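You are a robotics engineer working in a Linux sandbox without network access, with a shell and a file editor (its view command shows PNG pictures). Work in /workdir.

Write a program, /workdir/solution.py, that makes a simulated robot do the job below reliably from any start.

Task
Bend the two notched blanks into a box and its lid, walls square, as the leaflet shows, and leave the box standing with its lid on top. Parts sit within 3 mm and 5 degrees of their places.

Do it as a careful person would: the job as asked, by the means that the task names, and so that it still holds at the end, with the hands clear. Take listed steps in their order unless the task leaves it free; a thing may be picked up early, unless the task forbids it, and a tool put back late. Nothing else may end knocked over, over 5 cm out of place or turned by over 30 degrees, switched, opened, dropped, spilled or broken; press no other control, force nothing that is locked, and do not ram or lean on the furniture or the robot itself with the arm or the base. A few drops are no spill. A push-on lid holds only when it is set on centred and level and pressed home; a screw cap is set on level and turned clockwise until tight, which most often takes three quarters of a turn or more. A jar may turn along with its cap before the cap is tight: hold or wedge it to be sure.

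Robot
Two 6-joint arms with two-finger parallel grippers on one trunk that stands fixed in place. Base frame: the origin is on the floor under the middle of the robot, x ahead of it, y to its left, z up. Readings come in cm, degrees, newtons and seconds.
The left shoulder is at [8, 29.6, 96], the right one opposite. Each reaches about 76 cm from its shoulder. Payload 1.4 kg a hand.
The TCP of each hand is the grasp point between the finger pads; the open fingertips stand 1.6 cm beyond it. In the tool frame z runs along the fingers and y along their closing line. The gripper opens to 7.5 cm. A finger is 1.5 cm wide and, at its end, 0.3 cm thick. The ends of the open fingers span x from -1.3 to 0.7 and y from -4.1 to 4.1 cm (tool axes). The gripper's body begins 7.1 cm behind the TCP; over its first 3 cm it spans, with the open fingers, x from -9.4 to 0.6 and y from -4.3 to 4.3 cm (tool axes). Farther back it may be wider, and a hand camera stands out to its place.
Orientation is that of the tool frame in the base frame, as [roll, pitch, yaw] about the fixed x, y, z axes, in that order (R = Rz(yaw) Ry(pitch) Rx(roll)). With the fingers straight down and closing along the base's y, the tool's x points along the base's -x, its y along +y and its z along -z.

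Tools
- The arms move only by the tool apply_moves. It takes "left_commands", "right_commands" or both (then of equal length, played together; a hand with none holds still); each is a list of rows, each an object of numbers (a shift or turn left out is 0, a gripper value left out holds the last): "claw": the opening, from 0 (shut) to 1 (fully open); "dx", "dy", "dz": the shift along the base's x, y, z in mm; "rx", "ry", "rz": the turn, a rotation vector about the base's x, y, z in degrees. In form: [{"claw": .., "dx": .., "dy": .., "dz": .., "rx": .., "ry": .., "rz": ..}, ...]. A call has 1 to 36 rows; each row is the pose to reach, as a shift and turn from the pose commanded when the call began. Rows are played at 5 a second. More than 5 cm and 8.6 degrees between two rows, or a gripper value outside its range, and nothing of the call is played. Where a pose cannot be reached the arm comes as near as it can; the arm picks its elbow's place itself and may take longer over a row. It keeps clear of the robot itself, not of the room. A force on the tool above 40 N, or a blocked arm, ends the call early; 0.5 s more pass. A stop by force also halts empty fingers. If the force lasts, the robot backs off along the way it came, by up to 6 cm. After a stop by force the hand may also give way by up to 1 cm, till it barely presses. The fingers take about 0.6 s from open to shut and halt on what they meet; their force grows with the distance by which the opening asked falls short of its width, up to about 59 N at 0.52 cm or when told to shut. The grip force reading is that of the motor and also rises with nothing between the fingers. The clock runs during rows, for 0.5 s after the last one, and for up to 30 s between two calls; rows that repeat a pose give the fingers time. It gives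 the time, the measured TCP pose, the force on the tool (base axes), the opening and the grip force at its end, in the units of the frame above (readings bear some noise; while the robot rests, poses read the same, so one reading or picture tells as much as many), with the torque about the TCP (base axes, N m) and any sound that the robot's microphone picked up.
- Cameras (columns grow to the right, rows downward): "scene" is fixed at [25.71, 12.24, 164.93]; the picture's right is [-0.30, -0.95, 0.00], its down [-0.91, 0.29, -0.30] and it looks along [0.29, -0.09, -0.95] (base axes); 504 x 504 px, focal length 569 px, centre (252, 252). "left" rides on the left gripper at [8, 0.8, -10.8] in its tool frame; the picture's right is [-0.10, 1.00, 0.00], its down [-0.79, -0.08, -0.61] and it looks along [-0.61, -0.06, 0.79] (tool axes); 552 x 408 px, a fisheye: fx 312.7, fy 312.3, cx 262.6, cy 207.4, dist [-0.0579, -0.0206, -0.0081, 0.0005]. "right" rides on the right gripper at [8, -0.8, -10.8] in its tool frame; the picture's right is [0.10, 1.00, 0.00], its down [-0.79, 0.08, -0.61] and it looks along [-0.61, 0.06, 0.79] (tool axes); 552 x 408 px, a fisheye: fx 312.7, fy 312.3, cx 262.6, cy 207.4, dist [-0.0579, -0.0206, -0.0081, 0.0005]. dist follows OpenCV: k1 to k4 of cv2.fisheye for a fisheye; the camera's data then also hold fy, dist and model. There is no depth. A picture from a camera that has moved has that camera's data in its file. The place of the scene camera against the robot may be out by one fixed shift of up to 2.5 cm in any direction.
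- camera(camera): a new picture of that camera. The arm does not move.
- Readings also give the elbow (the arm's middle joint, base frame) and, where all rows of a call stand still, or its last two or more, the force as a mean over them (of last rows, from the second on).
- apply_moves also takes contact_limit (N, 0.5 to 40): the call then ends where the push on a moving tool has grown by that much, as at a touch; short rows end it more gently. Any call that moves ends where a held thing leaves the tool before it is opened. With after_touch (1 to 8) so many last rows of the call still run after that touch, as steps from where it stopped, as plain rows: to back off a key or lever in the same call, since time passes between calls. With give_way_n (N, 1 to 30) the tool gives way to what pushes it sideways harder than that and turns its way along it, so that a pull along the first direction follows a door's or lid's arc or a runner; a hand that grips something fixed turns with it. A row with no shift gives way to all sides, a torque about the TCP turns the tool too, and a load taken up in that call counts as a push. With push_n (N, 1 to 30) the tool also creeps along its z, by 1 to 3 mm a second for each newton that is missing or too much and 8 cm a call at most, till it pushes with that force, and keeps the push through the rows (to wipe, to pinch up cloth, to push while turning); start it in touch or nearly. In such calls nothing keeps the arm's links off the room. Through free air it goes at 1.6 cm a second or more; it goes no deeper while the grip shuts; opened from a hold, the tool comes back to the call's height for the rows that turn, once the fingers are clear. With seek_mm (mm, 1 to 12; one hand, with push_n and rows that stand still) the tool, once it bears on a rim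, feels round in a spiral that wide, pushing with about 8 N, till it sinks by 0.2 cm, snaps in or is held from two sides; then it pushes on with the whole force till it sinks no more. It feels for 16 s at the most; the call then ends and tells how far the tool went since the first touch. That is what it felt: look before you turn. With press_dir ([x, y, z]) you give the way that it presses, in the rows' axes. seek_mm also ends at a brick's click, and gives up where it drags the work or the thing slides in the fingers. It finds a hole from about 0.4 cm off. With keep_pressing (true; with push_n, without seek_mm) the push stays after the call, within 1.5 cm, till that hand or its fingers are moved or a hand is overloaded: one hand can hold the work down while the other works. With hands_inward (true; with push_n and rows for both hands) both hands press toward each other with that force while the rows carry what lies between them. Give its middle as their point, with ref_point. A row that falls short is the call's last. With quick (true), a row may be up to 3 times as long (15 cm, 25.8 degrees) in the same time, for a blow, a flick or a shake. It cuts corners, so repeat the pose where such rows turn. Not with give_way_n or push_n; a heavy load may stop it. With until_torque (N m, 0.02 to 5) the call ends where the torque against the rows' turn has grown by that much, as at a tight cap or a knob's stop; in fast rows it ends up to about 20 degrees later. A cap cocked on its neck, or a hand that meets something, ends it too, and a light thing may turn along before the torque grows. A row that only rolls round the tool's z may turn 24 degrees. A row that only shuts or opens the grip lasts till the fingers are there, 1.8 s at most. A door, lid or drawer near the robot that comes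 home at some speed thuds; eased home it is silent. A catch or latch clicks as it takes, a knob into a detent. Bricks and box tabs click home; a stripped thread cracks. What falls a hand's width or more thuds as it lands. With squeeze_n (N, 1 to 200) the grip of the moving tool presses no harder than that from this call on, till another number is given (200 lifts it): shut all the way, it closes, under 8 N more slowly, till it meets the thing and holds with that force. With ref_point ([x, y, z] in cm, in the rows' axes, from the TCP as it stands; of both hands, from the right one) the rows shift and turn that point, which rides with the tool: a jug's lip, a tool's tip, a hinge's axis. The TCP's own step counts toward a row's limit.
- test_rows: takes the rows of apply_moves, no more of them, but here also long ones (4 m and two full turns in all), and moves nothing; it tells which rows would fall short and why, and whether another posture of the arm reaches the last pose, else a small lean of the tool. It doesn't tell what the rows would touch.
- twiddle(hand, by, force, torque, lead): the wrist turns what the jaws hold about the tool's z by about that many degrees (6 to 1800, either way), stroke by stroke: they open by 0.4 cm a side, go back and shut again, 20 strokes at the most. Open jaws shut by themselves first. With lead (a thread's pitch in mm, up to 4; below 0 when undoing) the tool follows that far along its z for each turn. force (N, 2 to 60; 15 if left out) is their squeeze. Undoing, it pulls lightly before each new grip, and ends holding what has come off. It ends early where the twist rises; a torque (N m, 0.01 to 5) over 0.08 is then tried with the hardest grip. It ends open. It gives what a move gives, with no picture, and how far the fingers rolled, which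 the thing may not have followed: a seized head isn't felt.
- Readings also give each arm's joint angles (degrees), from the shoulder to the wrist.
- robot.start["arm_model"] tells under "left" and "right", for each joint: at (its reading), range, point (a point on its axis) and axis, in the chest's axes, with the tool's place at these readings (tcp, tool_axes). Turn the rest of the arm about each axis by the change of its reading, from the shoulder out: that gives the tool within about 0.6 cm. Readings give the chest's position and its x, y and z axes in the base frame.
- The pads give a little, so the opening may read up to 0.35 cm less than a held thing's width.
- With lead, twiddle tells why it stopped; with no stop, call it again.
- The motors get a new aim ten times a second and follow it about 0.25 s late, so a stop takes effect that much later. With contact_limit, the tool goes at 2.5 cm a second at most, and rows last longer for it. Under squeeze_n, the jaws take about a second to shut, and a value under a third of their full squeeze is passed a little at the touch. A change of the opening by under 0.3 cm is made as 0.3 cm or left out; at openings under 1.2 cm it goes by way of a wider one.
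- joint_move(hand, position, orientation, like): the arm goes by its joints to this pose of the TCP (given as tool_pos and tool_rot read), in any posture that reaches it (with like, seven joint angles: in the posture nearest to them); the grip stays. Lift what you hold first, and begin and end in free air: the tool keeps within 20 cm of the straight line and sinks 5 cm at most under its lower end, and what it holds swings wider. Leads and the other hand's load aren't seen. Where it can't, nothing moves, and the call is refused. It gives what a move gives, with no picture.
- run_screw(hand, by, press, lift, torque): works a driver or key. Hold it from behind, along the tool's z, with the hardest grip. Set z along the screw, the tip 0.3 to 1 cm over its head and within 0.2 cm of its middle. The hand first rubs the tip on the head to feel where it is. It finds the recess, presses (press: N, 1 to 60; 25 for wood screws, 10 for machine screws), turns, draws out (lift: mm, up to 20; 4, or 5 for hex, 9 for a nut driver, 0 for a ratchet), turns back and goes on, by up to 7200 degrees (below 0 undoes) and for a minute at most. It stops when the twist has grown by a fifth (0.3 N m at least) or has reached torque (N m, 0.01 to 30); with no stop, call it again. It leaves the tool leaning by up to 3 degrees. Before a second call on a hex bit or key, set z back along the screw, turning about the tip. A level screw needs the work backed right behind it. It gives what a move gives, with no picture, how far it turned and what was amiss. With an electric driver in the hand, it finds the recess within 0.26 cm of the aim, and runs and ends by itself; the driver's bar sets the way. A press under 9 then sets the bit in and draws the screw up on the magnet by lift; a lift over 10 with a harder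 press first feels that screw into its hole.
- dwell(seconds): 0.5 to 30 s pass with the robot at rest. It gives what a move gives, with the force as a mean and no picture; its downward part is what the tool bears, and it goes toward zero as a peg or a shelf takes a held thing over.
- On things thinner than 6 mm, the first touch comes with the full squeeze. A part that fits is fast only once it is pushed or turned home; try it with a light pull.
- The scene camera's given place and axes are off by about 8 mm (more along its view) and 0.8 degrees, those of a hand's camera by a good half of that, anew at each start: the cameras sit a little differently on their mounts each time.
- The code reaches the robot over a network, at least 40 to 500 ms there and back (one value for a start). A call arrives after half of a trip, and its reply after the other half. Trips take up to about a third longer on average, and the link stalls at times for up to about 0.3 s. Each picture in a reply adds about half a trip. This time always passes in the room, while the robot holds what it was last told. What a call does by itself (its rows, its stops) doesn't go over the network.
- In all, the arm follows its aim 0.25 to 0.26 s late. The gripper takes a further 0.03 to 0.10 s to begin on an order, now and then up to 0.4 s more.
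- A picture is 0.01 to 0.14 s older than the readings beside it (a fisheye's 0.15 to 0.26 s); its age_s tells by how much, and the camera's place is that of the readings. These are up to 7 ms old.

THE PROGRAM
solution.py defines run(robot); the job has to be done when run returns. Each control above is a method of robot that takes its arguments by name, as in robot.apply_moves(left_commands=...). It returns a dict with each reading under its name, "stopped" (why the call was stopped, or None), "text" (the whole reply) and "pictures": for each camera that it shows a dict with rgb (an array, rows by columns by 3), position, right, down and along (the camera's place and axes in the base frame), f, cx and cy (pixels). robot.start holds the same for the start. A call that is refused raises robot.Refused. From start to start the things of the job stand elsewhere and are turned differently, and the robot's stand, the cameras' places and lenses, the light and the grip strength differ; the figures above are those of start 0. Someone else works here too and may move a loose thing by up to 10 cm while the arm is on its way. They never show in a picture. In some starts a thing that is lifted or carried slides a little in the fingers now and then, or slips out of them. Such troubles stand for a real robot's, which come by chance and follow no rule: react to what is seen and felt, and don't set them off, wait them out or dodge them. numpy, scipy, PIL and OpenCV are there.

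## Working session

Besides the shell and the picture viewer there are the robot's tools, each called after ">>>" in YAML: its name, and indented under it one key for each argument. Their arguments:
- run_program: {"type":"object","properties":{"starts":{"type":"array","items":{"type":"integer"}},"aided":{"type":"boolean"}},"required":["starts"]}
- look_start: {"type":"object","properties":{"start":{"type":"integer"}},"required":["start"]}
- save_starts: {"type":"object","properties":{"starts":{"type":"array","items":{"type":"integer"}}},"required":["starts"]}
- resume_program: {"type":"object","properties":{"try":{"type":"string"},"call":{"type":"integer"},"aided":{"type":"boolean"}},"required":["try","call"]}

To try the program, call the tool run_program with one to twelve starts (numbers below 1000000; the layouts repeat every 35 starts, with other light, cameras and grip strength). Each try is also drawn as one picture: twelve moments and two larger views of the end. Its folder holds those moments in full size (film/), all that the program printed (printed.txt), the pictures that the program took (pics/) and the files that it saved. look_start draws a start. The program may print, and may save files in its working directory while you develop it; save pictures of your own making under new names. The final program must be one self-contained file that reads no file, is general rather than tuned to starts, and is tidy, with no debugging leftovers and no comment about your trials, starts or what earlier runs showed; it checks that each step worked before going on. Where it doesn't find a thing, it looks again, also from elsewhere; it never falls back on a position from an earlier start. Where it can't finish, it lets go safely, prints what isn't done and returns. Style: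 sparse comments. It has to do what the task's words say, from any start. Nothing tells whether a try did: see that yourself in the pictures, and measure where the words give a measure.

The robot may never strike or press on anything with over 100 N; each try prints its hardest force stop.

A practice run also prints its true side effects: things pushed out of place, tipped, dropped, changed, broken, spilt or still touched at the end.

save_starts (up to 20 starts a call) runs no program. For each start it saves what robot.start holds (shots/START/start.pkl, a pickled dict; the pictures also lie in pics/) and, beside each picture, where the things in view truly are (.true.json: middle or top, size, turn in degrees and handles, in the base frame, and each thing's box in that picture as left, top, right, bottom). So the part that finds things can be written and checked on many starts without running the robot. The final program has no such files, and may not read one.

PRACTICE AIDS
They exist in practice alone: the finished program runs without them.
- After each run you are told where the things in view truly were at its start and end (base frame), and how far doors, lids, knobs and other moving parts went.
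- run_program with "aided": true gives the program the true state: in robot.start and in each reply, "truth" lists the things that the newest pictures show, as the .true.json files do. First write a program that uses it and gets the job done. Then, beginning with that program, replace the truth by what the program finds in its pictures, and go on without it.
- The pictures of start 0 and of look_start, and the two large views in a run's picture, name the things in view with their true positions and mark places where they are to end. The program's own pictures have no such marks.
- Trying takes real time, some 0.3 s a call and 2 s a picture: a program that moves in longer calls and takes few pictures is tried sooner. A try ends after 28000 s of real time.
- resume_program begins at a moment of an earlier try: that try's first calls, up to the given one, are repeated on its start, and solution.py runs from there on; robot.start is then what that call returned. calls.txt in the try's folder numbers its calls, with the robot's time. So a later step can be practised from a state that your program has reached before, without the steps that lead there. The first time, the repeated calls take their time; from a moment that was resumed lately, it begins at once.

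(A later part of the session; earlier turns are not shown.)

```bash
cd /workdir; sed -n 420,701p src/g_job.py
```

```text
            pull = np.clip(-arm.force[2], 1.5, 9)
            note('    lift', float(rise), between(start, arm.pose), arm.force @ tray.pose[:3, :3], told(tray)[20:])  # dev
        for _ in range(4):
            self.check_grip(arm)
            self.see_grip(arm)
            clear = apply(tray.pose, tray.hull())[:, 2].min() - top
            note('  picked', float(clear), slant(tray.pose), arm.force, told(tray))  # dev
            if clear > 0.6:
                return
            arm.slide(frame(-1.2 * np.sign(tray.pose[2, 0]) * tray.pose[:3, 0] * (1, 1, 0)) @ arm.pose)  # unhooks the low end
            arm.slide(shift(z=1.5 - clear) @ arm.pose, 0.4)
        self.lower(arm, 8)
        self.release(arm, tray)
        raise Trouble(f"the {tray.name} does not come free")

    def lower(self, arm, depth, force=5):
        """Goes down until something bears the hand; tells whether it did within that depth."""
        for _ in range(int(depth / 0.25) + 1):
            if not self.rig.move({arm: [shift(z=-0.25) @ arm.aim]}) or arm.force[2] > force:
                self.check_grip(arm)
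                return True
        return False

    def release(self, arm, tray):
        self.world.hand_over(tray, None)
        self.withdraw(arm, tray)

    def set_down(self, tray, spot):
        arm, world = tray.holder, self.world
        self.park(self.rig.other(arm))
        self.travel(arm, shift(z=2.5) @ spot @ inv(tray.seat))
        self.see_grip(arm)
        arm.slide(shift(z=1) @ spot @ inv(tray.seat))
        arm.settle(shift(z=1) @ spot @ inv(tray.seat), 0.15)
        self.check_grip(arm)
        if not self.lower(arm, 3.5):
            raise Trouble(f"nothing bears the {tray.name}")
        note('  landed', arm.force, between(spot, tray.pose), told(tray))  # dev
        world.hand_over(tray, None)
        world.place(tray, frame([*tray.pose[:2, 3], spot[2, 3]], spot[:3, :3]), 0.3, 3, 0.6, 0.4)
        self.withdraw(arm, tray)
        if not world.look(arm, tray):
            self.survey()
        note('  set down', tray.pose[:3, 3], heading(tray.pose), told(tray))  # dev

    def move_aside(self, tray):
        """Stands the tray on a free part of the bench, the same side up."""
        if tray.holder is None:
            self.pick(tray, *plan_carrying(self.world, tray)[:2])
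        self.set_down(tray, plan_carrying(self.world, tray)[2])

    def turn_over(self, tray):
        """One hand passes the tray to the other, which sets it down the other way up."""
        if tray.holder is None:
            self.pick(tray, *plan_turn(self.world, tray)[:2])
        giver, give, meet, take, spot = plan_turn(self.world, tray)
        taker = self.rig.other(giver)
        note('turn', giver.side, meet[:3, 3], spot[:3, 3], heading(spot))  # dev
        self.park(taker)
        self.travel(giver, meet @ give)
        self.see_grip(giver)
        self.grasp(taker, tray, take)
        self.withdraw(giver, tray)
        self.park(giver)
        self.check_grip(taker)
        self.see_grip(taker)
        self.set_down(tray, spot)

    def feel_side(self, tray):
        """Finds out which side of a fallen tray is up, by whether the shut fingers sink into it."""
        arm, grip = plan_feeling(self.world, tray)
        self.park(self.rig.other(arm))
        self.hover(tray, lambda: {arm: tray.pose @ grip})
        arm.slide(tray.pose @ grip)
        if self.lower(arm, 1.9) == tray.rim_up:
            tray.pose = tray.pose @ tray.face(True)
        tray.side_known = True
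        arm.slide(shift(z=4) @ arm.pose)
        note('  felt', tray.name, tray.rim_up, told(tray))  # dev

    def tip_over(self, tray):
        """Pinches a tray that lies on a long wall, and leans it over until it falls flat."""
        arm, grip, leant = plan_tipping(self.world, tray)
        self.park(self.rig.other(arm))
        self.straddle(arm, tray, grip)
        arm.jaws(0, GENTLE / 2)
        arm.slide(shift(z=2) @ arm.pose)
        arm.slide(leant @ grip)
        arm.jaws(tray.wall + 1.5)
        arm.slide(arm.pose @ shift(z=-tray.grip_depth - 2))
        tray.pose = leant
        tray.lose()
        self.retreat()
        self.survey()

    def shove(self, tray):
        """Pushes a tray out of a place where the open jaws have no room."""
        arm, start, end, move = plan_shoving(self.world, tray)
        self.park(self.rig.other(arm))
        self.travel(arm, shift(z=4) @ start, 0)
        arm.slide(start)
        arm.settle(start, 0.2)
        arm.slide(end)
        arm.settle(end, 0.2)
        arm.slide(shift(z=4) @ arm.pose)
        tray.pose = move @ tray.pose
        self.world.loosen(tray, yaw=8, xy=1)
        if not self.world.on_bench(tray):
            tray.lose()
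        note('  shoved', arm.side, move[:3, 3], told(tray))  # dev
        self.retreat()
        self.survey()

    def free(self, tray):
        """Gets a fallen tray to lie flat where it can be gripped, with its side known."""
        world = self.world
        for _ in range(5):
            flat = slant(tray.pose) < 50
            if flat and not tray.side_known and can(plan_feeling, world, tray):
                self.feel_side(tray)
            if flat and tray.side_known and can(plan_gripping, world, tray):
                return
            if not flat and can(plan_tipping, world, tray):
                self.tip_over(tray)
            else:
                self.shove(tray)
        raise Trouble(f"the {tray.name} does not lie flat and free")

    def orient(self, tray, rim_up):
        """Gets a tray to lie, or to hang in a hand, with the wanted side up."""
        if tray.holder is None and tray.vacated is not None:
            self.free(tray)
        if tray.rim_up != rim_up:
            self.turn_over(tray)

    def cover(self):
        """Hooks one corner of the tilted lid over the box, and draws the box along while levelling the lid."""
        world, box, lid = self.world, self.box, self.lid
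        if lid.holder is None:
            self.pick(lid, *plan_covering(world)[:2])
        arm, _, way, steps = plan_covering(world)
        self.park(self.rig.other(arm))

        def hand(step):
            return lid_seat(box.pose @ way, box) @ step @ inv(lid.seat)

        seen = []
        for step in steps[:len(APPROACH)]:
            self.travel(arm, hand(step))
            self.see_grip(arm)
            world.loosen(box, yaw=0.5, xy=0.1)
            seen.append(world.look(arm, box))
            note('  over', seen, world.doubt(arm, box), told(lid)[20:42], told(box)[20:42])  # dev
            if not any(seen) and len(seen) == 2:
                raise Trouble("lost sight of the box")
        for step in steps[len(APPROACH):]:
            arm.slide(hand(step), 0.4)
            arm.settle(hand(step), 0.1, 2)
            self.check_grip(arm)
            note('  entry', between(hand(step), arm.pose), arm.force.round(), told(lid)[20:42], told(box)[20:42])  # dev
        home = hand(np.eye(4))[2, 3]
        for x, y, yaw in ((0, 0, 0), (0.3, 0.3, 2), (-0.3, 0.3, -2), (-0.3, -0.3, 2), (0.3, -0.3, -2)):
            self.rig.move({arm: [nudge(arm.aim, vec(0, 0, yaw, x, y, 0.3))]})
            self.lower(arm, 3)
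            note('  home', float(arm.pose[2, 3] - home), told(lid), told(box))  # dev
            if arm.pose[2, 3] < home + 0.75:
                break
        else:
            arm.slide(shift(z=4) @ arm.pose, 0.4)
            raise Trouble("the lid does not go on")
        self.release(arm, lid)
        world.close_box()

    # ---- the whole

    @property
    def box_stands(self):
        box = self.box
        return box.holder is None and box.side_known and box.rim_up and self.world.on_bench(box)

    @property
    def lid_is_on(self):
        rise = self.lid.pose[2, 3] - self.box.pose[2, 3] - self.box.wall
        note('  lid on?', float(rise), slant(self.lid.pose), told(self.lid))  # dev
        return self.box_stands and self.world.covered and not self.lid.rim_up and slant(self.lid.pose) < 4 and abs(rise) < 0.9

    def form(self, tray):
        """Bends the long walls, then the end walls, for which the block is turned so that both hands get behind them."""
        for _ in range(14):
            if tray.angles[LONG].min() < STEEP + 3:
                self.fold(tray, LONG)
            elif tray.angles[LONG].min() < SQUARE:
                self.squeeze(tray)
            elif tray.resting is not None:
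                self.recentre(tray)
            elif tray.angles[ENDS].min() < SQUARE:
                if not tray.crosswise:
                    tray.home = tray.pose if tray.home is None else tray.home
                    self.slew(tray)
                self.fold(tray, ENDS)
            else:
                note('formed', tray.name, tray.angles.round(1), told(tray))  # dev
                tray.formed = True
                return
        raise Trouble(f"the walls of the {tray.name} are not square")

    def assemble(self):
        world, box, lid = self.world, self.box, self.lid

        def awkward():
            return not self.box_stands or rate_covering(world, box.pose @ BOTH_WAYS)[0].min() > 24

        if (lid.holder is not None or world.covered) and awkward():
            self.move_aside(lid)
            self.survey()
        if awkward():
            self.orient(box, True)
        if not self.box_stands:
            self.move_aside(box)
        self.orient(lid, False)
        if not world.covered and lid.holder is None and awkward():
            self.move_aside(box)
        self.cover()
        self.survey()
        if not self.lid_is_on:
            raise Trouble("the lid is not down on the box")

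    def work(self):
        if any(arm.mount is None for arm in self.rig.arms):
            self.calibrate()
        self.survey()
        for tray in self.world.trays:
            note(tray.name, tray.pose[:3, 3], heading(tray.pose), tray.angles.round())  # dev
            if not tray.formed:
                self.form(tray)
            if tray.vacated is None and tray.home is not None and tray.crosswise:
                self.slew(tray)
        if not self.lid_is_on:
            self.assemble()
        self.park(*self.rig.arms)

    def retreat(self):
        for arm in self.rig.arms:
            with suppress(Trouble):
                self.check_grip(arm)
            if arm.pose[2, 3] < self.world.bench + 12:
                arm.slide(shift(z=3) @ arm.pose)
        for arm in sorted(self.rig.arms, key=lambda arm: self.world.load(arm) is not None):
            self.park(arm)

    def give_up(self):
        """Puts down what the hands hold: on a free spot, or else on its block."""
        for tray in self.world.trays:
            arm = tray.holder
            with suppress(*self.troubles):
                if arm is not None:
                    self.set_down(tray, plan_carrying(self.world, tray)[2])
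            with suppress(*self.troubles):
                if tray.holder is not None:
                    self.travel(arm, frame(tray.block[:3, 3] + 8 * UP) @ turn(y=-12) @ DOWN)
                    self.lower(arm, 13)
                    self.release(arm, tray)
        with suppress(*self.troubles):
            self.retreat()

    def run(self):
        for attempt in range(10):
            try:
                if attempt:
                    self.retreat()
                self.work()
                return print("Done: the box stands with its lid on.")
            except self.troubles as trouble:
                print(f"Looking again: {trouble}.")
                note('TROUBLE', trouble, told(self.box), '|', told(self.lid))  # dev
        self.give_up()
        unbent = [f"the walls of the {tray.name} are not all bent square" for tray in self.world.trays if tray.angles.min() < 85]
        print("Not done:", "; ".join(unbent + ["the lid is not seen to be on the standing box"]))


def run(robot):
    Job(robot).run()
```

```bash
cd /workdir; cat src/f_plan.py
```

```text
# ---------------------------------------------------------------- planning

FINGER_SKIN = np.array([(x, s * y, z) for z in np.r_[1.56:0:-0.25, -0.3:-3.6:-0.4] for s in (-1, 1)
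                        for x, y in np.linspace(*finger_corners(z), int(3.2 - 1.1 * min(z, 1)))])
PUSHED_TO = (90, 62, 90, 62)  # the jaws finish the long walls
HALFWAY = (72, 35, 72, 35)  # a low wall takes much force, which no one posture of the hand bears all the way
Touch = namedtuple("Touch", "angle lever hold stray")


class Push:
    """One or many fingertip strokes on a flap. A row of `form` holds the tool's lean about x and y, its yaw,
    how far it turns with the flap, and the touching point's place from the hinge and along it."""

    def __init__(self, tray, flap, form):
        self.tray, self.flap, self.form = tray, flap, form
        self.bias, self.reached = np.zeros(3), tray.angles[flap]
        x, y, yaw, self.follow, self.radius, self.along = form.T
        self.R = (turn(x, y) @ turn(z=yaw) @ DOWN)[..., :3, :3]
        low, now = tray.wall < 3, min(tray.angles[flap], PUSHED_TO[flap])
        staged = low and min(now, tray.angles[flap - 2]) < HALFWAY[flap] - 15
        self.end = HALFWAY[flap] if staged else PUSHED_TO[flap]
        self.sweep = min(now, PUSHED_TO[flap] - 15), max(now, self.end)
        self.heavy = low and (flap in LONG or not staged)
        ends = FINGER_SKIN[FINGER_SKIN[:, 2] > TIP]
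        low = np.exp(-self.axes(30)[2] @ self.turned(30) @ (ends - TIP_MIDDLE).T / 0.15)
        self.tip = low @ ends / low.sum(-1, keepdims=True)

    def axes(self, angle):
        way, face = (v[self.flap] for v in self.tray.axes(np.full(4, angle)))
        return np.stack([way, HINGE[self.flap % 2], face])

    def turned(self, angle):
        return rot(HINGE[self.flap] * (self.follow * angle)[..., None]) @ self.R

    def touch(self, r, u, h, tilt=5, slack=0.2):
        """From the fingers' points in the flap's axes: the lowest height over the flap; the lever of that touch,
        should the hand tilt so far toward the hinge; and how far the fingers can slide before they slip off."""
        wall, span = self.tray.wall, self.tray.span[self.flap]
        h = np.where((r > -0.15) & (r < wall + 0.1) & (np.abs(u) < span + 0.1), h, 9)
        lever = np.take_along_axis(r, (h + np.radians(tilt) * r).argmin(-1)[..., None], -1)[..., 0]
        hold = np.where(h < h.min(-1, keepdims=True) + slack, np.minimum(wall - r, span - np.abs(u)), -1).max(-1)
        return h.min(-1), np.maximum(lever, 0.3 * wall), hold

    def contact(self, angle, tilt=5, slack=0.2):
        r, u, h = np.moveaxis(self.axes(angle) @ self.turned(angle) @ (FINGER_SKIN.T - self.tip[..., None]), -2, 0)
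        return self.touch(r + self.radius[..., None], u + self.along[..., None], h, tilt, slack)

    def pose(self, angle, off=0 * UP):
        place = np.stack([self.radius, self.along, SHEET / 2 - self.contact(angle)[0]], -1) + off
        tip = self.tray.reach[self.flap] * OUTWARD[self.flap] + place @ self.axes(angle)
        return self.tray.pose @ frame(tip, self.turned(angle)) @ frame(-self.tip)

    def normal(self, angle):
        """Against the push, which keeps a downward part so that the blank stays on its block."""
        return self.tray.pose[:3, :3] @ self.axes(min(angle, 82))[2]

    def needed(self, angle):
        return self.force_at(self.contact(angle)[1])

    def force_at(self, lever):
        return self.tray.torque[self.flap] / lever

    def progress(self, T):
        """The flap's angle under a tool at T, its lever and foothold, and how far the tip has strayed."""
        P = apply(inv(self.tray.pose) @ T, np.vstack([FINGER_SKIN, self.tip])) - self.tray.reach[self.flap] * OUTWARD[self.flap]
        polar = P @ OUTWARD[self.flap] - 1j * P[:, 2]
        on = (abs(polar) > 0.45 * self.tray.wall) & (abs(polar) < self.tray.wall + 0.2) & (abs(P @ HINGE[self.flap]) < self.tray.span[self.flap] + 0.2)
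        angle = max(np.degrees(np.angle(polar[on]).max(initial=-1)), self.reached - 5)
        r, u, h = self.axes(angle) @ P.T
        height, lever, hold = self.touch(r, u, h, slack=0.33)
        return Touch(angle, lever, hold if height < 0.4 else -1, vec(r[-1] - self.radius, u[-1] - self.along, 0))


def rate_pushes(world, arm, push):
    """The cost of each stroke, and the arm's spheres along it."""
    tray, flap = push.tray, push.flap
    others, costs, bodies = sheet_solids(tray, flap) + [block_solid(tray)], [], []
    for angle in np.linspace(*push.sweep, 3):
        T, force, axes = push.pose(angle), np.minimum(push.needed(angle), 60), push.axes(angle) @ tray.pose[:3, :3].T
        q, room = arm.solve(T)
        lead, K = arm.yielding(q, -force[:, None] * axes[2]), axes @ arm.stiffness(q) @ axes.T
        room = np.minimum(room, np.minimum(q + lead - arm.limits[:, 0], arm.limits[:, 1] - q - lead).min(-1))
        spheres = arm_spheres(arm, q, 0)
        cost = (norm(lead) / 22) ** 2 + 4 * lack(room - 2, 10) + 6 * lack(world.room(spheres, tray) - 0.3, 1.8)
        cost += 6 * lack((distance(arm_spheres(arm, q + lead, 0)[0], [TRUNK]) - spheres[1]).min(1) - 0.3, 1.8)
        cost += 2 * lack(distance(spheres[0][:, 6:FINGERS.stop], others).min(1) + 0.1, 0.5)
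        cost += (K[:, :2, 2] / K[:, 2:, 2]) ** 2 @ vec(3, 1.5) * (1.3 - angle / 90)  # a wrong force makes the tip slide
        cost += sum(0.4 * (tray.wall / push.contact(angle, tilt)[1]) ** 2 for tilt in (0, 8, 16))
        cost += 6 * lack(push.contact(angle, slack=0.03)[2], 0.35)
        costs.append(cost + (force / 17) ** 2 + 12 * lack(push.contact(angle)[2], 0.35 + 0.2 * tray.wall))
        bodies.append(spheres[0])
    cost = (np.max(costs, 0) + np.mean(costs, 0)) / 2 + 0.3 * (push.along / 3) ** 2
    # Under a heavy load a fingertip digs in if it stands upright on the sheet or leans far over sideways.
    x, y, _ = np.stack([push.axes(angle)[2] @ push.turned(angle) for angle in np.linspace(*push.sweep, 9)]).T
    digging = 12 * lack(np.hypot(np.minimum(x + 0.15, 0), y), 0.36) + 60 * np.maximum(abs(y) - 0.4, 0) ** 2
    cost += digging.max(1) * push.heavy + (12 + 10 * push.heavy) * np.maximum(x + 0.05, 0).max(1)
    return cost, np.stack(bodies, 1), spheres[1]


def plan_pushes(world, arm, tray, flap):
    """Good strokes for each of five places along the flap, by random search and refinement."""
    rng, count = world.rng, 8000
    lean = 68 * rng.random(count) ** 0.6 * np.exp(2j * np.pi * rng.random(count))
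    places = np.linspace(-1, 1, 5) * min(tray.span[flap] - 1.3, 4.5)
    forms = np.c_[lean.real, lean.imag, rng.uniform(-180, 180, count), rng.uniform(-0.1, 0.8, count),
                  tray.wall - rng.uniform(0.3, 1, count), rng.choice(places, count)]
    kept = []
    for scale in (1, 0.6, 0.3):
        push = Push(tray, flap, forms)
        forms = forms[np.min([arm.solve(push.pose(a))[1] for a in push.sweep], 0) > 1]
        if len(forms):
            cost, bodies, radii = rate_pushes(world, arm, Push(tray, flap, forms))
            best = [k for place in places for k in [k for k in np.argsort(cost) if forms[k, 5] == place][:16]]
            kept += [(cost[k], forms[k], bodies[k], radii) for k in best]
            forms = np.repeat(forms[best], 15, 0)
            forms = forms + scale * vec(7, 7, 14, 0.12, 0.12, 0) * rng.standard_normal(forms.shape)
    return sorted(kept, key=lambda row: row[0])


def plan_fold(world, tray, flaps):
    """A stroke for each hand, on opposite flaps and in line, so that the two hold the blank for each other."""
    best, (left, right) = (60,), world.rig.arms
    for a, b in (flaps, flaps[::-1]):
        theirs = plan_pushes(world, right, tray, b)
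        for cost, form, body, radii in plan_pushes(world, left, tray, a):
            some = [row for row in theirs if row[1][5] == form[5] and cost + row[0] < best[0]]
            if some:
                bodies = np.stack([row[2] for row in some])
                free = np.min([apart((bodies[:, k], radii), (body[k], radii)) for k in range(3)], 0)
                total = cost + np.array([row[0] for row in some]) + 5 * lack(free - 0.6, 2.5)
                if total.min() < best[0]:
                    best = (total.min(), {left: Push(tray, a, form), right: Push(tray, b, some[total.argmin()][1])})
                    why = (float(cost), float(some[total.argmin()][0]), float(free[total.argmin()]))  # dev
    if len(best) == 1:
        raise Trouble(f"no clear way to bend the walls of the {tray.name}")
    note('plan', tray.name, np.array(why).round(1), *[f"{p.flap} {p.form.round(1).tolist()} N {p.needed(0):.0f}/{p.needed(p.end):.0f} lead {[int(norm(a.yielding(a.solve(p.pose(t))[0], p.needed(t) * p.normal(t)))) for t in p.sweep]}" for a, p in best[1].items()])  # dev
    return best[1]


def rate_poses(world, arm, T, touched, limit=40):
    """The cost of poses of the open hand, by the joints' room and the arm's distance from things."""
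    q, room = arm.solve(T)
    cost = 4 * lack(room - 2, 20)
    some = cost < limit
    cost[some] += 6 * lack(world.room(arm_spheres(arm, q[some], 7.5), touched) - 0.3, 1.8)
    return cost


def grips_on(tray, from_rim, depth, places=(-1, 0, 1), most_lean=40):
    """Grips across the long walls, in the tray's frame, and what each costs by itself."""
    x, lean, way = (v.ravel() for v in np.meshgrid(places, np.arange(-most_lean, most_lean + 1, 8), (0, 180)))
    grips = tray.face(from_rim) @ shift(x, 0, -depth) @ turn(y=lean) @ turn(z=way) @ DOWN @ frame(-TIP_MIDDLE)
    beyond_view = apply(inv(grips), tray.hull())[..., 0].max(-1) - 9
    return grips, (lean / 35) ** 2 + (x / 4) ** 2 + (np.maximum(beyond_view, 0) / 2.5) ** 2


def carrying_grips(tray, from_rim, places=(-1, 0, 1)):
    """Grips whose fingertips are near the floor, where the walls are stiff."""
    return grips_on(tray, from_rim, tray.grip_depth if from_rim else 1.4, places)


def rate_visits(world, arm, tray, poses, grips):
    """The cost of coming down to each grip at each pose of the tray."""
    T = np.reshape(poses, (-1, 1, 4, 4)) @ grips
    return np.maximum(rate_poses(world, arm, T, tray), 4 * lack(arm.solve(shift(z=tray.wall + 2.5) @ T)[1] - 2, 20))


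def cheapest(costs, what):
    if not np.size(costs) or np.min(costs) > 30:
        raise Trouble(f"no clear way to {what}")
    note('  cheapest', what, float(np.min(costs)))  # dev
    return np.unravel_index(np.argmin(costs), np.shape(costs))


def plan_visit(world, tray, grips, cost):
    """The empty hand and the one of these grips that are easiest."""
    costs = [cost + rate_visits(world, arm, tray, tray.pose, grips)[0] + 99 * (world.load(arm) is not None) for arm in world.rig.arms]
    i, k = cheapest(costs, f"reach the {tray.name}")
    return world.rig.arms[i], grips[k]


def plan_slewing(world, tray):
    """How to turn a block crosswise, or back home once its blank is folded: the hand, its grip, and a move sideways,
    a turn and another move sideways. Moved lengthwise, the blank would leave its block behind."""
    headings = vec(heading(tray.home)) if tray.folded else np.arange(70, 111, 10.0)
    turns = (np.r_[headings, headings + 180] - heading(tray.pose) + 180) % 360 - 180
    before, by, after = (v.reshape(-1, 1) for v in np.meshgrid(np.arange(-6, 6.1, 1.5), turns[abs(turns) < 125], np.arange(-6, 6.1, 1.5)))
    part = np.arange(-1, 8) / 6
    ways = tray.pose @ shift(y=before * (part >= 0)) @ turn(z=by * np.clip(part, 0, 1)) @ shift(y=after * (part > 1))
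    (x, y), goals, others = tray.reach[:2], ways[:, -1], world.solids([tray])
    foot = cuboid((-x, x), (-y, y), (-tray.block_height,) * 2)[::4]
    outline = np.vstack([tray.points(tray.angles)[::12], tray.hull()[::2], foot])
    cost = 6 * lack(distance(apply(ways[:, 1:], outline), others).min((1, 2)) - 0.2, 1.3)
    cost += 3 * lack(world.bareness(apply(goals, foot)), 2).mean(1) + ((before / 5) ** 2 + (after / 5) ** 2 + (by / 100) ** 2)[:, 0]
    if tray.folded:
        cost += (norm((goals - tray.home)[:, :2, 3]) / 2) ** 2
    else:
        hands = np.vstack([cuboid((s * (x + 1), s * (x + 3.5 + out)), (-y, y), (z, z))[::4]
                           for s in (-1, 1) for out, z in ((0, -tray.wall), (3, 1.5))])
        cost += 5 * lack(distance(apply(goals, hands), others).min(1) + 0.5, 3) + 4 * lack(world.bareness(apply(goals, hands)), 1.5).mean(1)
        cost += ((abs(heading(tray.pose) + by[:, 0]) - 90) / 22) ** 2
    some = np.argsort(cost)[:150]
    grips, grip_cost = grips_on(tray, False, tray.grip_depth, (0,))
    costs = [cost[some, None] + grip_cost + 99 * (world.load(arm) is not None)
             + rate_visits(world, arm, tray, ways[some][:, [0, 1, 4, 7, 8]], grips).reshape(len(some), 5, -1).max(1) for arm in world.rig.arms]
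    i, j, k = cheapest(costs, f"turn the block of the {tray.name}")
    note('slew', world.rig.arms[i].side, tray.name, float(before[some[j], 0]), float(by[some[j], 0]), float(after[some[j], 0]), float(cost[some[j]]))  # dev
    return world.rig.arms[i], grips[k], (shift(y=before[some[j], 0]), turn(z=by[some[j], 0]), shift(y=after[some[j], 0]))


def plan_tipping(world, tray):
    """For a tray on its side: the hand, its grip from floor to rim, and the tray's pose when leant over."""
    up = np.sign(tray.pose[2, 1])
    top, foot = shift(0, vec(up, -up) * tray.reach[LEFT], -tray.wall / 2)
    grips, cost = grips_on(tray, False, tray.grip_depth)
    grips = top @ turn(x=-90 * up) @ grips
    leant = shift(z=0.4 * tray.wall + 0.6) @ tray.pose @ foot @ turn(x=vec(-58, 58)) @ inv(foot)
    landing = apply(leant @ top, cuboid((-6, 6), (0, 2 * up), (0, 0))) * (1, 1, 0) + UP * world.bench
    free = np.minimum(world.bareness(landing) + 1, distance(landing, world.solids([tray])))
    cost = cost + 8 * lack(np.maximum(free, 0), 3).max(-1)[:, None]
    costs = [cost + rate_visits(world, arm, tray, tray.pose, grips) + rate_poses(world, arm, leant[:, None] @ grips, tray)
             + 99 * (world.load(arm) is not None) for arm in world.rig.arms]
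    i, j, k = cheapest(costs, f"tip the {tray.name} over")
    return world.rig.arms[i], grips[k], leant[j]


def pokes(point):
    """Poses of the shut hand with its fingertips at this point, and what each costs by itself."""
    way, lean, roll = (v.ravel() for v in np.meshgrid((-50, -25, 0, 25, 50), (-20, 0, 15, 30, 45), (0, 90, 180, 270)))
    return frame(point) @ turn(z=way) @ turn(y=-lean) @ turn(z=roll) @ DOWN @ frame(-TIP_MIDDLE), (lean / 35) ** 2


def rate_pokes(world, arm, tray, T):
    """The cost of each way (a column of poses) that comes down beside or into the tray and then pushes it, up to each pose."""
    q, room = arm.solve(T)
    clear = world.room(arm_spheres(arm, q, 0), carried=tray)
    clear[:2] = world.room(arm_spheres(arm, q[:2], 0))
    return np.maximum.accumulate(4 * lack(room - 2, 20) + 4 * lack(np.maximum(clear, 0.2 * clear), 1.2)) + 99 * (world.load(arm) is not None)


def plan_shoving(world, tray):
    """How to push a tray from behind, or drag it from within, to where it can be gripped:
    the hand, its first and last pose, and the tray's shift."""
    (x, y), others, plans, costs = tray.reach[:2], world.solids([tray]), [], []
    kinds = [(flap, -x - 1.8, 1.2) for flap in ENDS]  # the way, and the fingertips' start and free run along it
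    if tray.side_known and tray.rim_up:
        kinds += [(flap, x - 3, 2.3) for flap in ENDS] + [(flap, 0, y - 0.7) for flap in LONG]
    far, (grips, grip_cost) = vec(1, 2, 3.5, 5, 8, 11, 14, 17), carrying_grips(tray, tray.rim_up)
    for flap, begin, run in kinds:
        ahead = tray.pose[:3, :3] @ OUTWARD[flap]
        ahead = np.r_[ahead[:2], max(ahead[2], 0)]
        moves = frame(far[:, None] * ahead)
        hulls = apply(moves @ tray.pose, tray.hull())
        free, at_first = distance(hulls, others), min(distance(apply(tray.pose, tray.hull()), others).min(), 0)
        crowding = lack(np.maximum(np.minimum(free, world.bareness(hulls)), 0), 3.5)
        goals = moves @ shift(*apply(tray.pose, -tray.wall / 2 * UP)[:2]) @ turn(z=heading(tray.pose)) @ standing(world, tray, tray.rim_up)
        gripping = np.min([grip_cost + rate_visits(world, arm, tray, goals, grips) for arm in world.rig.arms], (0, 2))
        cost = 12 * np.maximum.accumulate(np.maximum(at_first - free.min(1) - 0.5, 0)) + (far / 14) ** 2 + np.minimum(gripping / 2, 14)
        cost += 4 * crowding.mean(1) + 30 * ((world.bareness(hulls) < 0.3) & (free > 2)).mean(1)
        cost += (4 * crowding.max(1) + 30 * (far < 5)) * (not world.on_bench(tray))
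        starts, own_cost = pokes(apply(tray.pose, begin * OUTWARD[flap] - tray.wall / 2 * UP))
        hands = frame(np.r_[[4 * UP, 0 * UP], np.outer(far + run, ahead)])[:, None] @ starts
        for arm in world.rig.arms:
            total = cost[:, None] + own_cost + rate_pokes(world, arm, tray, hands)[2:]
            j, k = np.unravel_index(total.argmin(), total.shape)
            plans.append((arm, starts[k], hands[j + 2, k], moves[j]))
            costs.append(total[j, k])
            note('    shove?', flap, float(begin), arm.side, float(far[j]), float(cost[j]), float(gripping[j]), float(total[j, k]))  # dev
    return plans[cheapest(costs, f"push the {tray.name} free")[0]]


def plan_feeling(world, tray):
    """The hand, and its pose in the tray's frame, just over the middle of the upper face."""
    starts, cost = (np.concatenate(v) for v in zip(*[pokes(apply(tray.pose @ tray.face(tray.rim_up), (x, 0, 0)) + 0.6 * UP) for x in (-3, 0, 3)]))
    i, k = cheapest([cost + rate_pokes(world, arm, tray, shift(z=vec(5, 1, -2))[:, None] @ starts)[-1] for arm in world.rig.arms], f"feel the {tray.name}")
    return world.rig.arms[i], inv(tray.pose) @ starts[k]


def plan_gripping(world, tray):
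    return plan_visit(world, tray, *carrying_grips(tray, tray.rim_up))


def can(plan, world, tray):
    with suppress(Trouble):
        return bool(plan(world, tray))
    return False


def standing(world, tray, rim_up):
    return shift(z=world.bench + SHEET / 2 + (0 if rim_up else tray.wall)) @ turn(x=180 * rim_up)


def rate_carrying(world, tray, goals):
    """The cost, by arm, goal and grip, of moving the tray with the same side up; and the grips."""
    if tray.holder is not None:
        grips = inv(tray.seat)[None]
        return [rate_visits(world, arm, tray, goals, grips) + 99 * (arm is not tray.holder) for arm in world.rig.arms], grips
    grips, cost = carrying_grips(tray, tray.rim_up)
    return [cost + rate_visits(world, arm, tray, tray.pose, grips) + rate_visits(world, arm, tray, goals, grips) for arm in world.rig.arms], grips


def free_spots(world, tray, rim_up):
    """Poses in which the tray could stand on the bench, with their costs."""
    x, y, yaw = (v.ravel() for v in np.meshgrid(np.arange(22, 60, 2.0), np.arange(-20, 42, 2.0), np.arange(-90, 90, 15)))
    spots = shift(x, y) @ turn(z=yaw) @ standing(world, tray, rim_up)
    cost = 6 * lack(world.margin(apply(spots, tray.hull()[::4])).min(-1) - 1.5, 5) + ((x - 38) / 25) ** 2 + ((y - 8) / 25) ** 2
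    chosen = []
    for k in np.argsort(cost)[:3000]:
        if cost[k] < 8 and len(chosen) < 40 and all(np.hypot(x[k] - x[j], y[k] - y[j]) + abs(yaw[k] - yaw[j]) / 8 > 5 for j in chosen):
            chosen.append(k)
    return np.concatenate([spots[chosen], spots[chosen] @ turn(z=180)]), np.tile(cost[chosen], 2)


def plan_carrying(world, tray):
    """The hand, its grip, and a spot to stand the tray on, the same side up."""
    spots, cost = free_spots(world, tray, tray.rim_up)
    costs, grips = rate_carrying(world, tray, spots)
    i, j, k = cheapest(np.array(costs) + cost[:, None], f"set the {tray.name} down")
    return world.rig.arms[i], grips[k], spots[j]


def lid_seat(box_pose, box):
    return box_pose @ turn(x=180) @ shift(z=box.wall + SHEET / 2)


# The lid's way onto the box: its roll, pitch and yaw, and its low corner's offset and depth below the rim.
APPROACH = ((12, 5, 1.5, 1, 6.5, -3), (12, 5, 1.5, 1.5, 3.5, -1.6), (12, 5, 1.5, 0.5, 0.5, -0.8))
ENTRY = ((12, 5, 1.5, 0.5, 0.5, 0.65), (12, 5, 1.5, -0.6, 0.4, 0.65), (12, 0, 1, -0.9, 0.2, 0.7), (12, 0, 0, -1, -0.6, 0.7),
         (0, 0, 0, -1, -1.1, 0.9))


def lid_way(lid, grip, side):
    """Those poses, from the lid's seat, with the low corner at the camera's end of the lid."""
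    end = np.sign(apply(grip, (8, 0, -10.8))[0])
    corner = vec(end * lid.reach[FAR], side * lid.reach[LEFT], -lid.wall)
    roll, pitch, yaw, x, y, depth = np.array(APPROACH + ENTRY).T
    return shift(corner[0] + end * x, corner[1] + side * y, -depth) @ turn(-side * roll, end * pitch, -end * side * yaw) @ frame(-corner)


def rate_covering(world, box_poses):
    """The cost of putting the lid on, by arm, side of its low corner, pose of the box and grip; and the grips."""
    seats = lid_seat(box_poses, world.box)
    costs, grips = rate_carrying(world, world.lid, seats)
    ways = np.array([[lid_way(world.lid, grip, side)[[0, 2, -1]] @ grip for grip in grips] for side in (-1, 1)])
    hands = seats[:, None, None] @ ways[:, None]
    return np.array([cost + 4 * lack(arm.solve(hands)[1].min(-1) - 2, 15) for arm, cost in zip(world.rig.arms, costs)]), grips


def plan_covering(world):
    """The hand, its grip on the lid, the way round that the lid goes on, and its poses on the way."""
    costs, grips = rate_covering(world, world.box.pose @ BOTH_WAYS)
    i, side, way, k = cheapest(costs, "carry the lid to the box")
    return world.rig.arms[i], grips[k], BOTH_WAYS[way], lid_way(world.lid, grips[k], 2 * side - 1)


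def plan_turn(world, tray):
    """How one hand passes the tray to the other, which sets it down the other way up: the giver, its grip,
    the tray's pose at the meeting, the taker's grip, and the spot."""
    from_rim = tray.rim_up
    spots, spot_cost = free_spots(world, tray, not from_rim)
    if tray is world.box and len(spots):
        covering = rate_covering(world, spots)[0].min((0, 1, 3))
        spot_cost = spot_cost + np.tile(np.minimum(covering.reshape(2, -1).min(0), 10), 2)
    cheapest(spot_cost, f"set the {tray.name} down")
    gives, give_cost = carrying_grips(tray, from_rim) if tray.holder is None else (inv(tray.seat)[None], np.zeros(1))
    takes, take_cost = carrying_grips(tray, not from_rim, np.arange(-5, 5.1))
    rng, plans, costs = world.rng, [], []
    for giver in [tray.holder] if tray.holder else world.rig.arms:
        taker = world.rig.other(giver)
        picking = give_cost + (0 if tray.holder else rate_visits(world, giver, tray, tray.pose, gives)[0])
        setting = take_cost + spot_cost[:, None] + rate_visits(world, taker, tray, spots, takes)
        g, t = (rng.choice(len(c), 60000, p=np.exp(c.min() - c) / np.exp(c.min() - c).sum()) for c in (picking / 1.5, setting.min(0) / 1.5))
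        meet = frame(rng.uniform((26, -10, world.bench + 9), (46, 20, world.bench + 24), (60000, 3)), Rotation.random(60000, rng).as_matrix())
        for scale in (1, 0.5, 0.25):
            poses = meet @ gives[g], meet @ takes[t], meet @ takes[t] @ shift(z=-6)
            cost = picking[g] + setting.min(0)[t] + (meet[:, 2, 3] - world.bench) / 8
            cost += 2 * lack(np.maximum(world.margin(meet[:, :3, 3] * (1, 1, 0) + UP * world.bench), 0), 8)
            cost += sum(4 * lack(arm.solve(T)[1] - 2, 25) for arm, T in zip((giver, taker, taker), poses))
            some = np.argsort(cost)[:400]
            mine, theirs = (arm_spheres(arm, arm.solve(T[some])[0], 7.5) for arm, T in zip((giver, taker), poses))
            gap = np.array([apart((a, mine[1]), (b, theirs[1])) for a, b in zip(mine[0], theirs[0])])
            cost = cost[some] + 8 * lack(gap - 0.8, 1.8) + sum(4 * lack(world.room(s, carried=tray) - 1, 3) for s in (mine, theirs))
            best = some[np.argsort(cost)[:40]]
            plans.append((giver, gives[g[best[0]]], meet[best[0]], takes[t[best[0]]], spots[setting[:, t[best[0]]].argmin()]))
            costs.append(cost.min())
            g, t = np.repeat(g[best], 60), np.repeat(t[best], 60)
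            meet = nudge(np.repeat(meet[best], 60, 0), scale * vec(12, 12, 12, 3, 3, 3) * rng.standard_normal((2400, 6)))
    return plans[cheapest(costs, f"turn the {tray.name} over")[0]]
```

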